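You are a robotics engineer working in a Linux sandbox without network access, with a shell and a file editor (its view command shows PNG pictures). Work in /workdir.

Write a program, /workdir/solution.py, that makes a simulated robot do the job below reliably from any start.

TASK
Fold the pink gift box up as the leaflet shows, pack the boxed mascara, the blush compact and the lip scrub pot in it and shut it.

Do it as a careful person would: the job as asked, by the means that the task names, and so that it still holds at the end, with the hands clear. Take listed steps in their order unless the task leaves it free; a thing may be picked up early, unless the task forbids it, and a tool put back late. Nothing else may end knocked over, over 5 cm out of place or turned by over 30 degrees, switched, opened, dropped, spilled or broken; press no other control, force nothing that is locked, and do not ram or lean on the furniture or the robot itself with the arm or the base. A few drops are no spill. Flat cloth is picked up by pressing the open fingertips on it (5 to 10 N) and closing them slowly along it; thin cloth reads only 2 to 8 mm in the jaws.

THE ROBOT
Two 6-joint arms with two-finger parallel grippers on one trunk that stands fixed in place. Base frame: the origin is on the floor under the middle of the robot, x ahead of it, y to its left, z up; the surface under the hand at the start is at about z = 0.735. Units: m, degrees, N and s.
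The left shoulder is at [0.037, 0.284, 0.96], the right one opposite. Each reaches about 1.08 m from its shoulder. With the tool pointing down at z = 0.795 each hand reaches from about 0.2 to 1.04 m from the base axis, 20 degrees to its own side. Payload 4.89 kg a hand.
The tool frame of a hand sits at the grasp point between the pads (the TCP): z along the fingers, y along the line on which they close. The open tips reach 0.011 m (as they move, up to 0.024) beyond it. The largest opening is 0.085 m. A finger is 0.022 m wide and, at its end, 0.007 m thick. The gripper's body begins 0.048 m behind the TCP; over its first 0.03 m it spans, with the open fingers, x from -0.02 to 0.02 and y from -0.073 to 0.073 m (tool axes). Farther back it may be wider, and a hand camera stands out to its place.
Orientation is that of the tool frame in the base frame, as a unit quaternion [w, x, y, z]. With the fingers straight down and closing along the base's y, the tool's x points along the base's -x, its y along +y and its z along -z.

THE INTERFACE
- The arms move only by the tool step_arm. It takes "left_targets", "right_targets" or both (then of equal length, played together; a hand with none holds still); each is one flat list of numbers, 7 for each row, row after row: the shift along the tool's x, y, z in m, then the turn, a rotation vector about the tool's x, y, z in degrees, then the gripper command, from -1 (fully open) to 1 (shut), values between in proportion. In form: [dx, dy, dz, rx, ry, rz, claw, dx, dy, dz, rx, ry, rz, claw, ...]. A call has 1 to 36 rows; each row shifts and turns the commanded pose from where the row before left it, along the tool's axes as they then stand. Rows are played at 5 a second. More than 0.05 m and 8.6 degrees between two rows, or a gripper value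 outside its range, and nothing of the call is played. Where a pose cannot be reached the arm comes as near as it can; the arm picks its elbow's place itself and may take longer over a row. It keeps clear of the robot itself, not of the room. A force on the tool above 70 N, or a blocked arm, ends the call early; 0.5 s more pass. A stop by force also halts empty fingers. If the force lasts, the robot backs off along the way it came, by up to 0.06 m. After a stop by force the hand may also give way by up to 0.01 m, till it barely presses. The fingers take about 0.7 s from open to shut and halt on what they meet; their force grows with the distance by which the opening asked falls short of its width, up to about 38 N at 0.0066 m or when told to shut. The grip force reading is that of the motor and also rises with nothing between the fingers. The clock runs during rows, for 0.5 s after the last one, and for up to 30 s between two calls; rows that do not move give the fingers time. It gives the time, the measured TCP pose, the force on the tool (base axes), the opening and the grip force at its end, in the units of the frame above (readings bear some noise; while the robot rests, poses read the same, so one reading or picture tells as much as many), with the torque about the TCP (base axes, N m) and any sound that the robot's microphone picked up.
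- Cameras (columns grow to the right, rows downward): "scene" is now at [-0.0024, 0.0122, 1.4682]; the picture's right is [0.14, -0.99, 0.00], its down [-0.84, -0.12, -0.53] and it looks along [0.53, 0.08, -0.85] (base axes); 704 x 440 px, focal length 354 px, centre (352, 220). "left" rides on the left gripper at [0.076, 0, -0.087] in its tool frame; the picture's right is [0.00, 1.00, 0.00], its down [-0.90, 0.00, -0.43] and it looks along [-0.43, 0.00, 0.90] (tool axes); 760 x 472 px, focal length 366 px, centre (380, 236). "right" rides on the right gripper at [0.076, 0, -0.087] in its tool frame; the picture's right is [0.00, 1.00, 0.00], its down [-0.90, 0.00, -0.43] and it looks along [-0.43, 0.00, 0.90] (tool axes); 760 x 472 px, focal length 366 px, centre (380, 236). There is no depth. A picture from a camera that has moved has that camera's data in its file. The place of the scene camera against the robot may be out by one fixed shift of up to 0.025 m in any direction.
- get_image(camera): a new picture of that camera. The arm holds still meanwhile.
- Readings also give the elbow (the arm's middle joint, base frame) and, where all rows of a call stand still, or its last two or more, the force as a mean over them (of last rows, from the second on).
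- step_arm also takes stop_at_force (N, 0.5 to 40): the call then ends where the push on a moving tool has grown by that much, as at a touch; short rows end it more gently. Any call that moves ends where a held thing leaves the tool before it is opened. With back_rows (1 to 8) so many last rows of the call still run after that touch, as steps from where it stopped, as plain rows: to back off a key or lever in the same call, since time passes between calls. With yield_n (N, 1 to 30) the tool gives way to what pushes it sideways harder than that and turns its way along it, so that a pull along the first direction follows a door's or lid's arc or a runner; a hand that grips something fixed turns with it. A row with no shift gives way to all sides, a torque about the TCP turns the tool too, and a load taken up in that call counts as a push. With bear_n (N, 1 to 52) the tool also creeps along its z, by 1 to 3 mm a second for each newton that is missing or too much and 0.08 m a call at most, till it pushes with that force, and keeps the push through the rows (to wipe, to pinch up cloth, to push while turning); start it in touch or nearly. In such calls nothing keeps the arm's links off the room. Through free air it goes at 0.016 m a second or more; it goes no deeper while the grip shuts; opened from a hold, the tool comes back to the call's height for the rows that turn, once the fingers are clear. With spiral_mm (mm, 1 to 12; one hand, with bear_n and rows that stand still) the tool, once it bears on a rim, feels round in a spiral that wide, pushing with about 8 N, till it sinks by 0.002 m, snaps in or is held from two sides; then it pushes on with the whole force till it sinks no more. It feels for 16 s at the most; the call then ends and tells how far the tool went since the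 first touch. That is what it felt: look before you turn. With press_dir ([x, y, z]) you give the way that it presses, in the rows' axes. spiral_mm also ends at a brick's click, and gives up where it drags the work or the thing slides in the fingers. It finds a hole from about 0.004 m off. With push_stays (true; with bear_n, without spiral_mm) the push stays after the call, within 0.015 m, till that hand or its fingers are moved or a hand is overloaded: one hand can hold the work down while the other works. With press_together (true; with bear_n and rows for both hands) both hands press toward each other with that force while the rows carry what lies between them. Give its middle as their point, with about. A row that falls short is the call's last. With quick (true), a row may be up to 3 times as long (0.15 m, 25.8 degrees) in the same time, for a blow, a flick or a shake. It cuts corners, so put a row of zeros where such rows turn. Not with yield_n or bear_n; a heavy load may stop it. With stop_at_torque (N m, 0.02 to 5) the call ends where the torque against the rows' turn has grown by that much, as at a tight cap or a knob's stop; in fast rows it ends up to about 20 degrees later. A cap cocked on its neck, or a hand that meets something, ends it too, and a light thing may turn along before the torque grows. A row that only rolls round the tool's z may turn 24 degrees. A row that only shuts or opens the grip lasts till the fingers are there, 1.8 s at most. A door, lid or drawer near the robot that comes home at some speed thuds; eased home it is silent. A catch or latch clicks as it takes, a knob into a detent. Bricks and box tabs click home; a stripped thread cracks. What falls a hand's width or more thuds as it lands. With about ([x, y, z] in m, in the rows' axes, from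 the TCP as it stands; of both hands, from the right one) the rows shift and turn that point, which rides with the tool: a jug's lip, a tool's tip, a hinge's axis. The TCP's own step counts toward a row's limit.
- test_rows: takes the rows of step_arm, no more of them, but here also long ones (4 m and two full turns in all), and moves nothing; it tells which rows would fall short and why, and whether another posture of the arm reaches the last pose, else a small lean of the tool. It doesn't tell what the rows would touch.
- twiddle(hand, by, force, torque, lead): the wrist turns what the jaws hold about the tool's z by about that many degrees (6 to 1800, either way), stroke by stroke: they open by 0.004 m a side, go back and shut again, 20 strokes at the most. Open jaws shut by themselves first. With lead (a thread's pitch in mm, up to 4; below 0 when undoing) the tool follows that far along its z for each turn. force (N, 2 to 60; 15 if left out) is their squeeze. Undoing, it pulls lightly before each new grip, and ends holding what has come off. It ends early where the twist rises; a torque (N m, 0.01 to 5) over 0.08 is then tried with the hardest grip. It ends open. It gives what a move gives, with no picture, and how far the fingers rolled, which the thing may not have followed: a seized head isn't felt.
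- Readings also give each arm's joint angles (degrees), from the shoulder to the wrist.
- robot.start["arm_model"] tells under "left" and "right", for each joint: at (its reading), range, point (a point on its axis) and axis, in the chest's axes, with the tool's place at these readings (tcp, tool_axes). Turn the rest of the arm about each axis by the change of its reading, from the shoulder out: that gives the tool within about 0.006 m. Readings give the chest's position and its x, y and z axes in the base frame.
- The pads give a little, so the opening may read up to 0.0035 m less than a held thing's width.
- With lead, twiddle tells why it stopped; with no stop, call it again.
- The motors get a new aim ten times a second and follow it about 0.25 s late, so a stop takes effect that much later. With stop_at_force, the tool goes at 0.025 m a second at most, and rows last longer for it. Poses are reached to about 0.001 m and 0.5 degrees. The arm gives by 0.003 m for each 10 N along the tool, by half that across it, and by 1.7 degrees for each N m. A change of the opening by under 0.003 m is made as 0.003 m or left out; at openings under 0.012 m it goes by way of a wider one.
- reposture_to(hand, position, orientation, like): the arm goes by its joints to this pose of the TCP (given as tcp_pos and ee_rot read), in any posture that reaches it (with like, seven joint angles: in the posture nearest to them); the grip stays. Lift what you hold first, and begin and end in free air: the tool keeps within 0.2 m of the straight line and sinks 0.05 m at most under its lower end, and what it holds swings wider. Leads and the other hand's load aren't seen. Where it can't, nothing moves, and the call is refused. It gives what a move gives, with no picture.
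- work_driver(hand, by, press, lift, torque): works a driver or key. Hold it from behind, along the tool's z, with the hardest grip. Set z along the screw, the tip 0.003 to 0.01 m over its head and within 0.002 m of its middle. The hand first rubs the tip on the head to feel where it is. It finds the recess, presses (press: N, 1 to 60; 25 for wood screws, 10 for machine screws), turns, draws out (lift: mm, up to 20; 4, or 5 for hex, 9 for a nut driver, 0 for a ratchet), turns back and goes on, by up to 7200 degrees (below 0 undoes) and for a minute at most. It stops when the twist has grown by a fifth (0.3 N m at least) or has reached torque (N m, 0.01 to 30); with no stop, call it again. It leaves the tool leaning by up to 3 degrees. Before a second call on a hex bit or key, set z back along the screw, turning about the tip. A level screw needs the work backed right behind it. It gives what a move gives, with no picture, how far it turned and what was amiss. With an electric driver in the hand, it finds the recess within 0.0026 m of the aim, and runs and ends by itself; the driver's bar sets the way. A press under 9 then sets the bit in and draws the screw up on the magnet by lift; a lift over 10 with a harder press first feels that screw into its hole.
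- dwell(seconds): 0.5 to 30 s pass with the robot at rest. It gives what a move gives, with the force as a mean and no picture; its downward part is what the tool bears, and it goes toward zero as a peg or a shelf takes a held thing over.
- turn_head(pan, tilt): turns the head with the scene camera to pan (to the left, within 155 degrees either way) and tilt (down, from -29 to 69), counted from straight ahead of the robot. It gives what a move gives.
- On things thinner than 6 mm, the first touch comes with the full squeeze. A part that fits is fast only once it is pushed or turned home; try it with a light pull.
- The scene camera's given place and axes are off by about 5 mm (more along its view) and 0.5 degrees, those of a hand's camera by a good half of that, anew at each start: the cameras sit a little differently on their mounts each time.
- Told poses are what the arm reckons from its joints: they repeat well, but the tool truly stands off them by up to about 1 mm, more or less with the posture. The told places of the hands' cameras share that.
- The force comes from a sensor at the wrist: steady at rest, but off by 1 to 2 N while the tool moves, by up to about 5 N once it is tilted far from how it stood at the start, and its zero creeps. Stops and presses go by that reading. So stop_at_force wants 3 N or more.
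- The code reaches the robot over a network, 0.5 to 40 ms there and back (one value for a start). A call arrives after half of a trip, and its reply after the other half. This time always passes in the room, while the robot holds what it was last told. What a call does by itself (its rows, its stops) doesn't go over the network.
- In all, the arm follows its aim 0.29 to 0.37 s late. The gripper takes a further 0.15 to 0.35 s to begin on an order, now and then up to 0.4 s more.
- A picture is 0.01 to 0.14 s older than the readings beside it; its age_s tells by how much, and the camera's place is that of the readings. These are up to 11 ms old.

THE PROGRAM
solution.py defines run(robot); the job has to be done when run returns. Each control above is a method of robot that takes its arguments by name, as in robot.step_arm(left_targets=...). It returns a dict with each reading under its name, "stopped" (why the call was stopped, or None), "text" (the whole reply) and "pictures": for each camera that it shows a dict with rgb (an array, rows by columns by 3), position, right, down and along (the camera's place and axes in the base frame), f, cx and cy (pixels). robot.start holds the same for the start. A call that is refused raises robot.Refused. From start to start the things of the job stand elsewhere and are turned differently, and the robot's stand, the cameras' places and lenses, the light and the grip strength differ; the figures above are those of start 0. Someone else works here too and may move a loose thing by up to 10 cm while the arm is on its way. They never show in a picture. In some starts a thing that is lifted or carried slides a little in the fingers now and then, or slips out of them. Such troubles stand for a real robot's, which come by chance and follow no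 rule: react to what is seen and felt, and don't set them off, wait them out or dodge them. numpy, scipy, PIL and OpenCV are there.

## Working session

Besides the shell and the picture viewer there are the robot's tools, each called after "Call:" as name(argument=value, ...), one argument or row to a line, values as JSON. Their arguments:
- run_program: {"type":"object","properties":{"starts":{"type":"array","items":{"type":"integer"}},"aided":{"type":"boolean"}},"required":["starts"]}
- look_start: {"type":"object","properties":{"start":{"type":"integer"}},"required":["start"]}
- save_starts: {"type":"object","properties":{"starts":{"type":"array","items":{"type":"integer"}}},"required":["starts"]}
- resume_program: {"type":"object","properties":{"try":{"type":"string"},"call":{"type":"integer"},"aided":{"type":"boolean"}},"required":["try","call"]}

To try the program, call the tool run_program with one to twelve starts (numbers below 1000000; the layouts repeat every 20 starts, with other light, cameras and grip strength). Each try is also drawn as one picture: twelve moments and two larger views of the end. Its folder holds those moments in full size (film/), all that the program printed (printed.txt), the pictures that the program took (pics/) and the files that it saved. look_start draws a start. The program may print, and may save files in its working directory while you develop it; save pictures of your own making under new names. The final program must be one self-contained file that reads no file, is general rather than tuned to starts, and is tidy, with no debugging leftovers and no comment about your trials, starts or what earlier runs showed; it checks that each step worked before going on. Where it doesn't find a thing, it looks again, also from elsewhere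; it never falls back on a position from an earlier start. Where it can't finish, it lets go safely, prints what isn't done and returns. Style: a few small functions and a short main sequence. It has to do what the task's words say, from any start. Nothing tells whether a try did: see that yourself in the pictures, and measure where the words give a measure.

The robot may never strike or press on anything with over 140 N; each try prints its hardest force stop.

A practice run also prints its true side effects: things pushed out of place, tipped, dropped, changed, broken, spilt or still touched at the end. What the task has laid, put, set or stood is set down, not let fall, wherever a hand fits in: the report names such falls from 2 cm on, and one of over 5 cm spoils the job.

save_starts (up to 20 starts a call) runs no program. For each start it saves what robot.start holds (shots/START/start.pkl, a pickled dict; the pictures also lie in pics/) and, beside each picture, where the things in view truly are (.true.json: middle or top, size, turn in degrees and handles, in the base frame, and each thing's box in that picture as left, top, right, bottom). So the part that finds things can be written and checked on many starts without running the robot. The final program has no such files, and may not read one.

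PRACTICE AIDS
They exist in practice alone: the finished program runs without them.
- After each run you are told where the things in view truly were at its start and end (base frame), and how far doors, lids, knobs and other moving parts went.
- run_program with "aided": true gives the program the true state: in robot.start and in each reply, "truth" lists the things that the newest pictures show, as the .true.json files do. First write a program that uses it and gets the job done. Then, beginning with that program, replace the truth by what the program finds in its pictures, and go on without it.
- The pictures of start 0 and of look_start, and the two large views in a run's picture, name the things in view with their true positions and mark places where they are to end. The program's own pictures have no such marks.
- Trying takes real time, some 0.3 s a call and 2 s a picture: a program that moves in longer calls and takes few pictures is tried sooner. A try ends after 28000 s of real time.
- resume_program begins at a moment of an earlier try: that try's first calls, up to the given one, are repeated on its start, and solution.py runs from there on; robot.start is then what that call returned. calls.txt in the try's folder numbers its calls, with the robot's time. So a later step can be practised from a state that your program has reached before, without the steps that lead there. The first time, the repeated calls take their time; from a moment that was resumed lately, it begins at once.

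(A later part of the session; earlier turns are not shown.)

```bash
cd /workdir; cat src/a_geometry.py src/c_hand.py
```

```text
"""Fold the pink gift box, pack the three cosmetics in it and shut it.

Units are metres, degrees and newtons. In the box's frame x runs to its right side, y to its lid
and z up from the table.
"""
import re
from collections import namedtuple
from contextlib import suppress
from copy import deepcopy
from itertools import permutations, product

import cv2
import numpy as np
from scipy.ndimage import map_coordinates
from scipy.optimize import least_squares
from scipy.spatial.transform import Rotation

TABLE = 0.735
CARD = 0.003
X, Y, Z = np.eye(3)


class Trouble(Exception):
    """A step did not go as it should."""


class Slipped(Trouble):
    """What the fingers held has left them."""


class OutOfReach(Trouble):
    """An arm came only as near to a pose as it could."""


# ---------------------------------------------------------------- geometry

def vec(*values):
    return np.array(values, float)


def cos_sin(angle):
    return np.cos(np.radians(angle)), np.sin(np.radians(angle))


def swing(start, toward, angle):
    """The unit vector that lies by angle from start toward a second, perpendicular one."""
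    c, s = cos_sin(angle)
    return c * start + s * toward


def rotation(axis, angle):
    return Rotation.from_rotvec(np.radians(angle) * axis).as_matrix()


def wrap(angle, period=360):
    return (angle + period / 2) % period - period / 2


class Frame:
    """A place and heading on the table."""

    def __init__(self, x=0.0, y=0.0, yaw=0.0):
        self.put(x, y, yaw)

    def put(self, x, y, yaw):
        self.pose, self.origin, self.axes = vec(x, y, wrap(yaw)), vec(x, y, TABLE), rotation(Z, yaw)

    def world(self, points):
        return np.asarray(points, float) @ self.axes.T + self.origin

    def local(self, points):
        return (np.asarray(points, float) - self.origin) @ self.axes


ROOM = Frame()


# ---------------------------------------------------------------- the blank

Panel = namedtuple("Panel", "parent hinge out length outline")


def panel(parent, hinge, out, outline):
    """A panel of the flat blank: a point on its crease, the way to its free edge and its corners."""
    hinge, outline = vec(*hinge, 0), np.pad(outline, ((0, 0), (0, 1)))
    return Panel(parent, hinge, out, np.max((outline - hinge) @ out), outline)


def band(half_width, y0, y1, end_half_width=None):
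    end = end_half_width or half_width
    return [(-half_width, y0), (half_width, y0), (end, y1), (-end, y1)]


def flank(name, s):
    """The side, ears and lid wing at one end of the box."""
    def ear(end):
        y0, y1 = np.sign(end) * vec(0.0633, abs(end) - 0.02)
        return panel(f"{name} side", (s * 0.109, y0), np.sign(end) * Y,
                     vec((0.0865, y0), (0.1317, y0), (0.1317, y1), (0.1215, end), (0.0865, end)) * (s, 1))
    side = vec((0.084, -0.0633), (0.1335, -0.0633), (0.1335, 0.0633), (0.084, 0.0633))
    wing = vec((0.0793, 0.1205), (0.095, 0.128), (0.1095, 0.1435), (0.1208, 0.168), (0.1208, 0.2173), (0.0793, 0.2314))
    tab = vec((0.029, -0.171), (0.062, -0.171), (0.06, -0.1735), (0.031, -0.1735))
    return {f"{name} side": panel("base", (s * 0.084, 0), s * X, side * (s, 1)),
            f"{name} front ear": ear(-0.1243),
            f"{name} back ear": ear(0.1196),
            f"{name} wing": panel("lid", (s * 0.0793, 0.19), s * X, wing * (s, 1)),
            f"{name} tab": panel("inner wall", (0, -0.171), -Y, tab * (s, 1))}


PANELS = {
    "base": panel(None, (0, 0.0666), -Y, band(0.084, -0.0666, 0.0666)),
    "front wall": panel("base", (0, -0.0666), -Y, band(0.0855, -0.0666, -0.1156)),
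    "wall top": panel("front wall", (0, -0.1156), -Y, band(0.0808, -0.1156, -0.1225)),
    "inner wall": panel("wall top", (0, -0.1225), -Y, band(0.0808, -0.1225, -0.171, 0.0795)),
    "back wall": panel("base", (0, 0.0666), Y, band(0.0855, 0.0666, 0.1155)),
    "lid": panel("back wall", (0, 0.1155), Y, band(0.0793, 0.1155, 0.239)),
    "flap": panel("lid", (0, 0.239), Y, band(0.0747, 0.239, 0.2792, 0.0637)),
    **flank("left", -1),
    **flank("right", 1),
}


SIZES = [len(part.outline) for part in PANELS.values()]
FIRST = np.cumsum([0] + SIZES[:-1])
OWNER = np.repeat(np.arange(len(PANELS)), SIZES)
NEXT = np.concatenate([first + np.roll(np.arange(size), -1) for first, size in zip(FIRST, SIZES)])


def cut_edges(name):
    """Which edges of a panel are cut card and not a crease."""
    outline = PANELS[name].outline
    creases = [part for other, part in PANELS.items() if name in (other, part.parent)]
    on_crease = np.array([abs((outline - part.hinge) @ part.out) < 1e-4 for part in creases])
    return ~np.any(on_crease & np.roll(on_crease, -1, axis=1), axis=0)


CUT = np.concatenate([cut_edges(name) for name in PANELS])


class Box(Frame):
    """What is known of the box: its place, the angle of each crease and which of them can spring."""

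    def __init__(self, x, y, yaw, angles=None):
        super().__init__(x, y, yaw)
        self.angles, self.loose = dict(angles or dict.fromkeys(PANELS, 0.0)), set()

    def expect(self, angles, loose=True):
        self.angles.update(angles)
        self.loose = self.loose | set(angles) if loose else self.loose - set(angles)

    def corners(self, eye, face=1):
        """The corners of all panels, each on the face that it turns to the eye (-1: away from it)."""
        placed, corners = {None: (self.axes, self.world(Z * CARD / 2))}, []
        for name, part in PANELS.items():
            axes, shift = placed[part.parent]
            folded = axes @ rotation(np.cross(part.out, Z), self.angles[name])
            shift = shift + (axes - folded) @ part.hinge
            placed[name] = folded, shift
            lift = Z * face * np.sign((eye - shift) @ folded[:, 2]) * CARD / 2
            corners.append((part.outline + lift) @ folded.T + shift)
        return np.concatenate(corners)

    def rim(self):
        """Points along all edges, in the box's frame."""
        corners = self.local(self.corners(self.world(Z)))
        return np.concatenate(np.linspace(corners, corners[NEXT], 6))


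# ---------------------------------------------------------------- the hands

Stop = namedtuple("Stop", "tip axes opening", defaults=(None, 0.0))


def attitude(camera, *leans):
    """Fingers down with the camera toward a heading, then the wrist leant by (heading, angle) pairs."""
    axes = rotation(Z, camera) @ np.diag([1.0, -1, -1])
    for heading, angle in leans:
        axes = rotation(swing(Y, -X, heading), angle) @ axes
    return axes


UPRIGHT, FROM_FRONT, FROM_BACK = attitude(180), attitude(-90, (-90, 22)), attitude(90, (90, 22))


def tip_depth(opening):
    """How far the fingertips reach beyond the TCP."""
    return np.sqrt(0.0575 ** 2 - (opening / 2 - 0.0057) ** 2) - 0.0337


def girth(axes, direction):
    """How far the shut fingertips stand out from their middle in a direction."""
    return abs(direction @ axes[:, :2]) @ vec(0.011, 0.0065)


def claw(opening):
    return float(np.clip(1 - 2 * opening / 0.085, -1, 1))


class Hand:
    """One arm, steered by the middle of its fingertips."""

    def __init__(self, robot, name):
        self.robot, self.name, self.camera, self.reading = robot, name, Camera(), robot.start
        self.opening, self.pressing, self.heard = min(self.read("gripper_width"), 0.085), False, ""
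        self.sync()

    def read(self, what):
        return np.array(self.reading[f"{self.name}_{what}"])

    def measured(self):
        axes = Rotation.from_quat(np.roll(self.read("ee_rot"), -1)).as_matrix()
        return self.read("tcp_pos") + axes[:, 2] * tip_depth(self.opening), axes

    def sync(self):
        self.tip, self.axes = self.measured()

    def where(self, frame):
        return frame.local(self.measured()[0])

    def force(self, frame):
        return self.read("contact_force") @ frame.axes

    def rows(self, frame, stops, step, turn):
        """The rows that lead through the stops, and the tip, axes and opening that they end in."""
        rows, tip, axes, opening = [], self.tip, self.axes, self.opening
        for stop in stops:
            shift, widen = frame.world(stop.tip) - tip, stop.opening - opening
            spin = np.zeros(3) if stop.axes is None else Rotation.from_matrix(axes.T @ frame.axes @ stop.axes).as_rotvec(True)
            count = int(np.ceil(max(1, np.linalg.norm(shift) / step, np.linalg.norm(spin) / turn, abs(widen) / 0.025)))
            for _ in range(count):
                tcp, old_axes = tip - axes[:, 2] * tip_depth(opening), axes
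                tip, axes, opening = tip + shift / count, axes @ rotation(spin / count, 1), opening + widen / count
                rows.append([*(tip - axes[:, 2] * tip_depth(opening) - tcp) @ old_axes, *spin / count, claw(opening)])
        return rows, (tip, axes, opening)

    def play(self, rows, **options):
        """Play rows; tell whether they ended at a touch that was asked for."""
        for first in range(0, len(rows), 36):
            targets = {f"{self.name}_targets": np.ravel(rows[first:first + 36]).tolist()}
            if self.take(self.robot.step_arm(**targets, **options)):
                return True
        return False

    def take(self, reply):
        self.reading, why = reply, reply["stopped"]
        self.heard += " ".join(re.findall("heard: (.*)", reply["text"]))
        if why or "out of reach" in reply["text"]:
            self.sync()
        if "out of reach" in reply["text"]:
            raise OutOfReach("a pose is out of reach")
        if why and "as much as was asked" not in why:
            raise (Slipped if "left the tool" in why else Trouble)(why)
        return bool(why)

    def move(self, frame, *stops, step=0.035, turn=8, **options):
        rows, (self.tip, self.axes, self.opening) = self.rows(frame, stops, step, turn)
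        return self.play(rows, **options)

    def shift(self, frame, by, **options):
        return self.move(frame, Stop(frame.local(self.tip) + by, None, self.opening), **options)

    def wait(self, seconds):
        self.take(self.robot.dwell(seconds=seconds))

    def press(self, frame, direction, force, shifts=np.zeros((6, 3)), stay=True):
        """Push in a direction with a force, while shifting by the given steps."""
        into_tool = frame.axes.T @ self.axes
        rows = [[*shift @ into_tool, 0, 0, 0, claw(self.opening)] for shift in shifts]
        self.pressing = stay
        self.play(rows, bear_n=force, press_dir=(direction @ into_tool).tolist(), push_stays=stay)
        self.tip = self.measured()[0]

    def back_off(self, frame, by, step=0.008):
        """Leave what is being pressed and take the bearings anew in free air."""
        self.pressing = False
        self.shift(frame, by, step=step)
        self.sync()

    def rise(self, height=0.11):
        with suppress(OutOfReach):
            if self.pressing:
                self.back_off(ROOM, 0.022 * Z)
            if self.tip[2] < TABLE + height - 0.002:
                self.shift(ROOM, (TABLE + height - self.tip[2]) * Z)

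    def grip(self, opening):
        """Bring the fingers to an opening where they are, and give them time to get there."""
        self.move(ROOM, *[Stop(ROOM.local(self.tip), None, opening)] * 5)

    def let_go(self, opening):
        """Open the fingers and lift them out."""
        with suppress(Slipped):
            self.grip(opening)
        with suppress(Slipped):
            self.shift(ROOM, 0.045 * Z, step=0.012)
        self.sync()
        self.rise()

    def view(self):
        self.wait(0.5)
        self.sync()
        return View(self.robot.get_image(camera=self.name)["pictures"][self.name], self.camera)


def side_by_side(rows):
    """Both hands' rows as the arguments of one call; the hand with fewer rows waits at its end."""
    count = max(map(len, rows.values()))
    return {f"{hand.name}_targets": np.ravel(own + [[0] * 6 + own[-1][6:]] * (count - len(own))).tolist()
            for hand, own in rows.items()}


def move_together(frame, paths, **options):
    """Lead both hands through their stops in step, one row for each stop; tell whether they ended at a touch."""
    rows = {}
    for hand, stops in paths.items():
        rows[hand], (hand.tip, hand.axes, hand.opening) = hand.rows(frame, stops, 1, 90)
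    reply = next(iter(paths)).robot.step_arm(**side_by_side(rows), **options)
    return any([hand.take(reply) for hand in paths])


def in_reach(frame, paths):
    """Whether the hands can follow their paths together; the first stop of each only leads there."""
    rows = {hand: hand.rows(frame, path, 10, 360)[0] for hand, path in paths.items()}
    text = next(iter(paths)).robot.test_rows(**side_by_side(rows))["text"]
    return set(re.findall(r"\d+", " ".join(re.findall(r"fall short: row ([\d, ]+)", text)))) <= {"1"}
```

```bash
cd /workdir; cat src/b_seeing.py src/z_dev.py; cat build.py
```

```text
# ---------------------------------------------------------------- seeing

class Camera:
    """What is learnt about a hand's camera: its mount's error and the colour it gives the table."""

    def __init__(self):
        self.mount, self.table_colour = np.zeros(6), None


class View:
    """One picture, with its colours counted from the table's."""

    def __init__(self, picture, camera):
        self.camera, self.focus, self.centre = camera, picture["f"], vec(picture["cx"], picture["cy"]) - 0.5
        self.told_eye = vec(*picture["position"])
        self.told_axes = np.column_stack([picture["right"], picture["down"], picture["along"]])
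        rgb = cv2.GaussianBlur(picture["rgb"].astype(np.float32), (0, 0), 0.8) + 2
        if camera.table_colour is None:
            lit = rgb[rgb[..., 1] > 0.7 * np.median(rgb[..., 1])]
            camera.table_colour = np.median(lit / lit[:, 1:2], axis=0)
        red, green, blue = np.moveaxis(rgb / camera.table_colour, -1, 0)
        exposure = np.percentile(green, 75)
        self.light = (red + green + blue) / 3 / exposure
        self.pink = (red + blue - 2 * green) / exposure
        self.red, self.blue = np.log(red / green), np.log(blue / green)
        rows, columns = np.indices(green.shape)
        self.past_fingers = rows < self.centre[1] + 0.08 * self.focus + 0.7 * abs(columns - self.centre[0])

    def place(self):
        mount = self.camera.mount
        return self.told_eye + self.told_axes @ mount[:3], self.told_axes @ rotation(mount[3:], 1)

    def pixels(self, points):
        eye, axes = self.place()
        seen = (points - eye) @ axes
        return self.centre + self.focus * seen[..., :2] / np.maximum(seen[..., 2:], 1e-6)

    def rays(self, pixels):
        return np.concatenate([(pixels - self.centre) / self.focus, np.ones_like(pixels[..., :1])], axis=-1)

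    def sample(self, layer, pixels):
        return map_coordinates(layer, [pixels[..., 1], pixels[..., 0]], order=1, cval=np.nan)

    def lines(self, box):
        """The panels' edges as lines in the picture, positive on the panel's side."""
        eye, axes = self.place()
        corners = (box.corners(eye) - eye) @ axes
        lines = np.cross(corners, corners[NEXT])
        inward = np.sum(lines * np.add.reduceat(corners, FIRST)[OWNER], axis=1)
        return lines * (np.sign(inward) / np.hypot(lines[:, 0], lines[:, 1]))[:, None]

    def depths(self, box, pixels):
        """How far away the nearest panel lies at each pixel; inf where there is none."""
        eye, axes = self.place()
        corners, rays = (box.corners(eye) - eye) @ axes, self.rays(pixels)
        normals = np.cross(corners[FIRST + 1] - corners[FIRST], corners[FIRST + 2] - corners[FIRST])
        within = np.minimum.reduceat(rays @ self.lines(box).T, FIRST, axis=-1) > 0
        return np.where(within, np.sum(normals * corners[FIRST], axis=1) / (rays @ normals.T), np.inf).min(axis=-1)


def outline_points(view, box):
    """Where the pink should end, against the room or a white cut edge: edge, pixel and outward direction."""
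    eye, axes = view.place()
    front, back = box.corners(eye), box.corners(eye, -1)
    counts = np.ceil(np.linalg.norm(front[NEXT] - front, axis=1) / 0.003).astype(int)
    edge = np.repeat(np.arange(len(front)), counts)
    share = np.concatenate([(np.arange(n) + 0.5) / n for n in counts])[:, None]
    point, behind = (ends[edge] * (1 - share) + ends[NEXT[edge]] * share for ends in (front, back))
    pixel, out, depth = view.pixels(point), -view.lines(box)[edge, :2], (point - eye) @ axes[:, 2]
    inner, *outer = view.depths(box, np.array([pixel + gap * out for gap in (-3, 1, 4, 8)]))
    white = CUT[edge] & (np.sum((view.pixels(behind) - pixel) * out, axis=1) > 2.5) & (outer[0] > depth + 0.002)
    keep = np.isfinite(view.sample(view.pink, pixel)) & (abs(inner - depth) < 0.02)
    keep &= white | np.all(np.isinf(outer), axis=0)
    return edge[keep], pixel[keep], out[keep]


def pink_edges(view, pixel, out, reach):
    """How far along out, within reach pixels, the pink ends at each point; nan where it does not."""
    steps = np.arange(-reach - 2, reach + 3)
    profile = view.sample(view.pink, pixel[:, None] + steps[:, None] * out[:, None])
    drop = np.nan_to_num(profile[:, :-2] - profile[:, 2:])
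    best = np.argmax(drop[:, 1:-1] * np.exp(-(steps[2:-2] / reach) ** 2 / 2), axis=1) + 1
    before, peak, after = (drop[np.arange(len(best)), best + k] for k in (-1, 0, 1))
    offset = steps[best + 1] + (after - before) / np.maximum(2 * (2 * peak - before - after), 1e-6)
    least = 0.06 * np.clip(view.sample(view.light, pixel + offset[:, None] * out), 0.45, 1)
    return np.where((peak > least) & (peak >= before) & (peak >= after), offset, np.nan)


def fit_box(box, views, camera=None):
    """Fit the box's place, the loose creases and, if given, a camera's mount to the pink outline."""
    loose = sorted(box.loose)
    start = np.r_[box.pose, [box.angles[name] for name in loose], camera.mount if camera else []]
    spread = np.r_[0.01, 0.01, 3, [6] * len(loose), [0.004] * 3 + [0.5] * 3 if camera else []]

    def adopt(change):
        values = start + change * spread
        box.put(*values[:3])
        box.angles.update(zip(loose, values[3:]))
        if camera:
            camera.mount = values[-6:]

    def misses(change, matches):
        adopt(change)
        off = np.concatenate([view.focus * np.sum(view.lines(box)[edge] * rays, axis=1)
                              for view, edge, rays in matches])
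        return np.r_[np.sign(off) * np.sqrt(np.log1p((6 * off / reach) ** 2)), 2 * change]

    change = np.zeros(len(start))
    for reach in (24, 12, 6, 4):
        matches = []
        for view in views:
            edge, pixel, out = outline_points(view, box)
            offset = pink_edges(view, pixel, out, reach)
            found = np.isfinite(offset)
            matches.append((view, edge[found], view.rays((pixel + offset[:, None] * out)[found])))
        change = least_squares(misses, change, args=(matches,), xtol=1e-3, max_nfev=12).x
        adopt(change)


def confirmed(view, box, reach=3):
    """For each expected outline point that no finger hides, whether the picture agrees."""
    _, pixel, out = outline_points(view, box)
    inner = pixel - 5 * out
    shown = (view.sample(view.light, inner) > 0.3) | (view.sample(view.pink, inner) > 0.1)
    shown &= view.sample(view.past_fingers, pixel) > 0
    return abs(pink_edges(view, pixel[shown], out[shown], 2 * reach)) < reach


def agreement(view, box):
    agrees = confirmed(view, box)
    return agrees.sum() / max(len(agrees), 40)


def support(view, box, reach=3):
    return np.sum(confirmed(view, box, reach) - 0.3)


def best_fit(box, view, unsure):
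    """A copy of the box fitted to the view, from its expected shape or from the best of all angles of the unsure creases."""
    def variant(angles):
        other = deepcopy(box)
        other.angles.update(zip(unsure, angles))
        return other
    expected = vec(*[box.angles[name] for name in unsure])
    guesses = [variant(expected)]
    if unsure:
        scan = product(*[np.arange(-40 * name.endswith("ear"), 100, 2.5 * len(unsure)) for name in unsure])
        guesses.append(variant(max(scan, key=lambda angles: support(view, variant(angles), 5) - 0.08 * abs(angles - expected).sum())))
    for guess in guesses:
        fit_box(guess, [view])
    return max(guesses, key=lambda guess: support(view, guess))


CELL = 0.002
PLAN = np.stack(np.meshgrid(np.arange(0.1, 0.8, CELL), np.arange(-0.6, 0.7, CELL), [TABLE], indexing="ij"), -1)[:, :, 0]


def from_above(views, evidence, height=0.0):
    """A plan of the table at a height, with the views' mean evidence; nan where none of them sees it."""
    layers = np.array([view.sample(np.where(view.past_fingers, evidence(view), np.nan), view.pixels(PLAN + Z * height))
                       for view in views])
    seen = np.isfinite(layers).sum(axis=0)
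    return np.nansum(layers, axis=0) / np.where(seen, seen, np.nan)


def best_match(plan, kernels, radius, yaws, allowed=True):
    """The frame in which the weakest of the kernels answers best, and that answer."""
    steps = np.arange(-int(radius / CELL), int(radius / CELL) + 1) * CELL
    offsets = np.stack(np.meshgrid(steps, steps, [0], indexing="ij"), -1)[:, :, 0]
    plan, found = np.nan_to_num(plan).astype(np.float32), []
    for yaw in yaws:
        answer = np.min([cv2.filter2D(plan, -1, kernel.astype(np.float32), borderType=cv2.BORDER_CONSTANT)
                         for kernel in kernels(offsets @ rotation(Z, yaw))], axis=0)
        answer = np.where(allowed, cv2.GaussianBlur(answer, (0, 0), 1.5), -np.inf)
        peak = np.unravel_index(np.argmax(answer), answer.shape)
        found.append((answer[peak], *PLAN[peak][:2], yaw))
    score, *place = max(found)
    return Frame(*place), score


def outside(points, half, corner=0.0):
    """How far points lie outside a rectangle of half-sizes half with rounded corners."""
    beyond = abs(points[..., :2]) - half + corner
    return np.linalg.norm(np.maximum(beyond, 0), axis=-1) + np.minimum(beyond.max(axis=-1), 0) - corner


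def patch(half, corner, rim, sides=(X, -X, Y, -Y)):
    """Kernels that compare a shape's inside with the rim round each of its sides."""
    def kernels(points):
        distance, beyond = outside(points, half, corner), abs(points[..., :2]) - half
        inside, ring = distance < 0, (distance > 0.002) & (distance < rim)
        parts = [ring & (points @ side > 0) & (beyond @ abs(side[:2]) >= beyond.max(axis=-1)) for side in sides]
        return [inside / inside.sum() - part / part.sum() for part in parts]
    return kernels, np.hypot(*half) + rim


def pinkness(view):
    return np.where(view.pink > 0.2 * np.maximum(view.light, 0.3), 1.0, np.where(view.light > 0.35, -1.0, 0.0))


def paleness(view):
    return np.where((view.blue - view.red < 0.35) & (view.light > 0.4), np.clip(view.blue - view.red, -0.1, 0.2), 0)


def search_box(box, view, yaws):
    """Put the box where its shape covers the most pink and the least table; tell the share that it covers."""
    steps = np.arange(-0.3, 0.3, CELL)
    grid = np.stack(np.meshgrid(steps, steps, [0], indexing="ij"), -1)[:, :, 0]
    shape = np.isfinite(view.depths(box, view.pixels(box.world(grid)))).astype(float)

    def kernels(points):
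        cells = np.moveaxis((points[..., :2] - steps[0]) / CELL, -1, 0)
        return [map_coordinates(shape / shape.sum(), cells, order=0)]
    place, score = best_match(from_above([view], pinkness), kernels, 0.3, yaws)
    box.put(*place.pose)
    return score


class Surroundings:
    """What the box and the fingers have to keep clear of: the tray, the leaflet and the table's near edge."""

    def __init__(self, views):
        foot, leaflet = best_match(from_above(views, paleness), *patch(vec(0.02, LEAFLET[1]), 0, 0.03, [-X]), range(-40, 41, 2))
        self.leaflet = Frame(*foot.world(X * (LEAFLET[0] - 0.02))[:2], foot.pose[2])
        self.tray, tray = best_match(from_above(views, paleness, 0.014), *patch(TRAY, 0.015, 0.02), range(0, 180, 3),
                                     outside(self.leaflet.local(PLAN), LEAFLET) > 0.075)
        if min(tray, leaflet) < 0.03:
            raise Trouble("the tray or the leaflet was not found")
        dark = from_above(views, lambda view: view.light < 0.45)[:, abs(PLAN[0, :, 1] - 0.15) < 0.25]
        floor = np.sum(dark > 0.5, axis=1) > np.sum(dark <= 0.5, axis=1)
        self.edge = PLAN[floor & (PLAN[:, 0, 0] < 0.4), 0, 0].max(initial=0.1)

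    def clearance(self, points):
        return np.minimum(outside(self.tray.local(points), TRAY), outside(self.leaflet.local(points), LEAFLET))


TRAY, LEAFLET = vec(0.125, 0.08), vec(0.097, 0.21)


def navy(view):
    return np.clip((view.blue - view.red - 0.1 - 0.08 * view.light) / 0.1, 0, 1)


def orange(view):
    return np.clip(np.minimum(view.red - 0.1, -2 * view.blue) / 0.12, 0, 1)


def white(view):
    cool = view.blue - view.red
    return np.clip(np.minimum(cool, 0.25) * np.minimum(view.light, 1.4) * (view.light > 0.6) * (cool < 0.32) - 0.1, 0, 1) * 8


Item = namedtuple("Item", "name half corner height colour goal heading")

ITEMS = (Item("boxed mascara", vec(0.052, 0.01), 0, 0.020, navy, (0, 0.038), 180),
         Item("blush compact", vec(0.027, 0.027), 0.027, 0.019, orange, (-0.025, -0.013), 270),
         Item("lip scrub pot", vec(0.0205, 0.0205), 0.0205, 0.021, white, (0.038, -0.01), 180))


def find_item(item, view, allowed):
    """Where the view shows the item, or None."""
    plan = from_above([view], item.colour, 0.004 + 0.8 * item.height)
    allowed = allowed & (cv2.erode(np.isfinite(plan).astype(np.uint8), np.ones((23, 23))) > 0)
    yaws = [0] if item.corner else range(0, 180, 3)
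    place, score = best_match(plan, *patch(item.half, item.corner, 0.012), yaws, allowed)
    return place if score > 0.3 else None


# ================================================================ DEV ONLY
import sys, pickle, time, traceback
sys.path.insert(0, '/workdir')
import lib as _lib, dev as _dev
_SH = {k: v for k, v in _lib.SHORT.items()}; _SH.update({'base': 'B', 'flap': 'FL', 'left wing': 'LW', 'right wing': 'RW'})
_LOG = []
def log(*a):
    _LOG.append(' '.join(str(x) for x in a)); open('log.txt', 'w').write('\n'.join(_LOG) + '\n')
class Spy:
    def __init__(s, r, n=0): s._r = r; s.start = r.start; s.Refused = r.Refused; s.n = n; s.truth = r.start.get('truth'); s.clock = 0; s.tests = 0; s.seen = set()
    def __getattr__(s, k):
        f = getattr(s._r, k)
        def g(**kw):
            r = f(**kw); s.n += 1
            if k == 'test_rows': s.tests += 1; s.test = r['text']; return r
            if 'truth' in r: s.truth = r['truth']
            s.clock = r.get('clock', s.clock)
            if k != 'get_image':
                if r['stopped'] and 'as much as was asked' not in r['stopped']: log(f'   #{s.n} !', r['stopped'][:150])
                for l in _lib.extra(r):
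                    if l not in s.seen or 'heard' in l: s.seen.add(l); log(f'   #{s.n} >', l[:250])
            return r
        return g
def _state(job, keys=None):
    r = job.robot
    if not r.truth: return ''
    t = _lib.truth({'truth': r.truth}); s = ''
    if 'pink gift box' in t:
        F = _dev.true_frame({'truth': r.truth}); d = (job.box.origin - F.o) @ job.box.axes * 1000
        s = f"err({d[0]:.1f},{d[1]:.1f},{wrap(job.box.pose[2]-F.yaw):.1f})"
    return s + ''.join(f" {_SH[k]}={job.box.angles[k]:.0f}/{t[_SH[k]]:.0f}" if _SH[k] in t else f" {_SH[k]}={job.box.angles[k]:.0f}" for k in sorted(keys or job.box.loose))
_agree = agreement; _last = {}
def agreement(view, box):
    a = _agree(view, box); _last['a'] = a; _last['eye'] = view.told_eye; _last['n'] = len(confirmed(view, box))
    if a < 0.58: log('   low agreement', round(a, 2), _last['n'], box.pose.round(3))
    return a
_look = Job.look
def look(job, hand, stop, *unsure):
    before = (job.box.pose.copy(), dict(job.box.angles), set(job.box.loose))
    try: _look(job, hand, stop, *unsure)
    finally:
        _looks.append(dict(n=job.robot.n, hand=hand.name, before=before, after=(job.box.pose.copy(), dict(job.box.angles)), unsure=unsure, eye=_last.get('eye'), mount=hand.camera.mount, colour=hand.camera.table_colour, truth=job.robot.truth)); pickle.dump(_looks, open('looks.pkl', 'wb'))
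    log(f" #{job.robot.n} {job.robot.clock:.0f}s look {hand.name[0]} {','.join(unsure)} ({job.box.pose[0]:.3f},{job.box.pose[1]:.3f},{job.box.pose[2]:.1f}) a={_last['a']:.2f}/{_last['n']}", _state(job))
Job.look = look; _looks = []
_slide = Job.slide
def slide(job, goal, grips):
    log(f' #{job.robot.n} slide', job.box.pose.round(3), '->', goal.pose.round(3), 'tests', job.robot.tests, [g.tip[:2].round(2).tolist() for g in grips.values()]); _slide(job, goal, grips)
Job.slide = slide
_find = find_item
def find_item(item, view, allowed):
    p = _find(item, view, allowed); t = _lib.truth({'truth': _job[0].robot.truth or []}).get(item.name)
    if p is None and t or p is not None and (not t or np.linalg.norm((p.origin - t['centre'])[:2]) > 0.004): log(f'  #{_job[0].robot.n} item', item.name, p and p.pose.round(3), t and t['centre'])
    return p
def _trace(name):
    f = getattr(Hand, name)
    def g(h, *a, **k):
        try: return f(h, *a, **k)
        finally:
            if VERBOSE:
                job = _job[0]; t = _lib.truth({'truth': job.robot.truth or []})
                log(f"      #{job.robot.n} {h.name[0]} {name} {(h.where(job.box)*1000).round(1)} F{h.force(job.box).round(1)} w{h.read('gripper_width')} g{h.read('grasp_force')}", ' '.join(f'{k}={t[k]:.0f}' for k in _SH.values() if k in t and abs(t[k] - _seen.get(k, 0)) > 1.5 and not _seen.update({k: t[k]})))
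    setattr(Hand, name, g)
_seen = {}
for _n in ('move', 'press', 'wait'): _trace(_n)
_job = []
def _dump(job):
    a = job.around
    return dict(box=(job.box.pose, job.box.angles, job.box.loose), around=a and (a.tray.pose, a.leaflet.pose, a.edge), places={k: v.pose for k, v in job.places.items()},
                hands=[(h.tip, h.axes, h.opening, h.pressing, h.camera.mount, h.camera.table_colour) for h in (job.left, job.right)], n=job.robot.n)
def _load(job, d):
    job.box.put(*d['box'][0]); job.box.angles, job.box.loose = d['box'][1:]
    job.around = a = Surroundings.__new__(Surroundings); a.tray, a.leaflet, a.edge = Frame(*d['around'][0]), Frame(*d['around'][1]), d['around'][2]
    job.places = {k: Frame(*v) for k, v in d['places'].items()}; job.robot.n = d['n']
    for h, v in zip((job.left, job.right), d['hands']): h.tip, h.axes, h.opening, h.pressing, h.camera.mount, h.camera.table_colour = v
def run(robot):
    job = Job(Spy(robot)); _job[:] = [job]; first = 0; t0 = time.time(); states = {}
    if RESUME: first = RESUME[1]; states = pickle.load(open(f'/workdir/runs/{RESUME[0]}/states.pkl', 'rb')); _load(job, states[first])
    for k in range(first, min(LAST + 1, len(STEPS))):
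        states[k] = pickle.loads(pickle.dumps(_dump(job))); pickle.dump(states, open('states.pkl', 'wb'))
        log(f'== {k} {STEPS[k][0]} #{job.robot.n} {job.robot.clock:.0f}s real {time.time()-t0:.0f}s')
        try: STEPS[k][1](job)
        except Exception as e:
            log(traceback.format_exc()[-900:], getattr(job.robot, 'test', '')[:400] if 'test' in job.robot.__dict__ else ''); print('FAILED in', k, repr(e)[:200]); break
        if k == 0: a = job.around; log(' tray', a.tray.pose.round(3), 'leaflet', a.leaflet.pose.round(3), 'edge', round(a.edge, 3), job.box.pose.round(3), _state(job), *[h.camera.mount.round(3) for h in (job.left, job.right)])
    else:
        states[k + 1] = _dump(job); pickle.dump(states, open('states.pkl', 'wb'))
    log(f'== end #{job.robot.n} {job.robot.clock:.0f}s real {time.time()-t0:.0f}s', _state(job))
import sys,glob
mode=sys.argv[1]; opt=dict(a.split('=') for a in sys.argv[2:])
s=''.join(open(f).read() for f in sorted(glob.glob('/workdir/src/[a-y]_*.py')))
if mode=='dev':
    res=opt.get('resume'); res=(res.split(':')[0],int(res.split(':')[1])) if res else None
    s+=f"\n\nVERBOSE={int(opt.get('v',0))}; LAST={int(opt.get('last',99))}; RESUME={res!r}\n"+open('/workdir/src/z_dev.py').read()
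    if 'exp' in opt: s+='\n'+open(opt['exp']).read()
    if res:
        import pickle; print('resume at call',pickle.load(open(f'/workdir/runs/{res[0]}/states.pkl','rb'))[res[1]]['n'])
compile(s,'solution.py','exec'); open('/workdir/solution.py','w').write(s); print(len(s.split('\n')),'lines')
```

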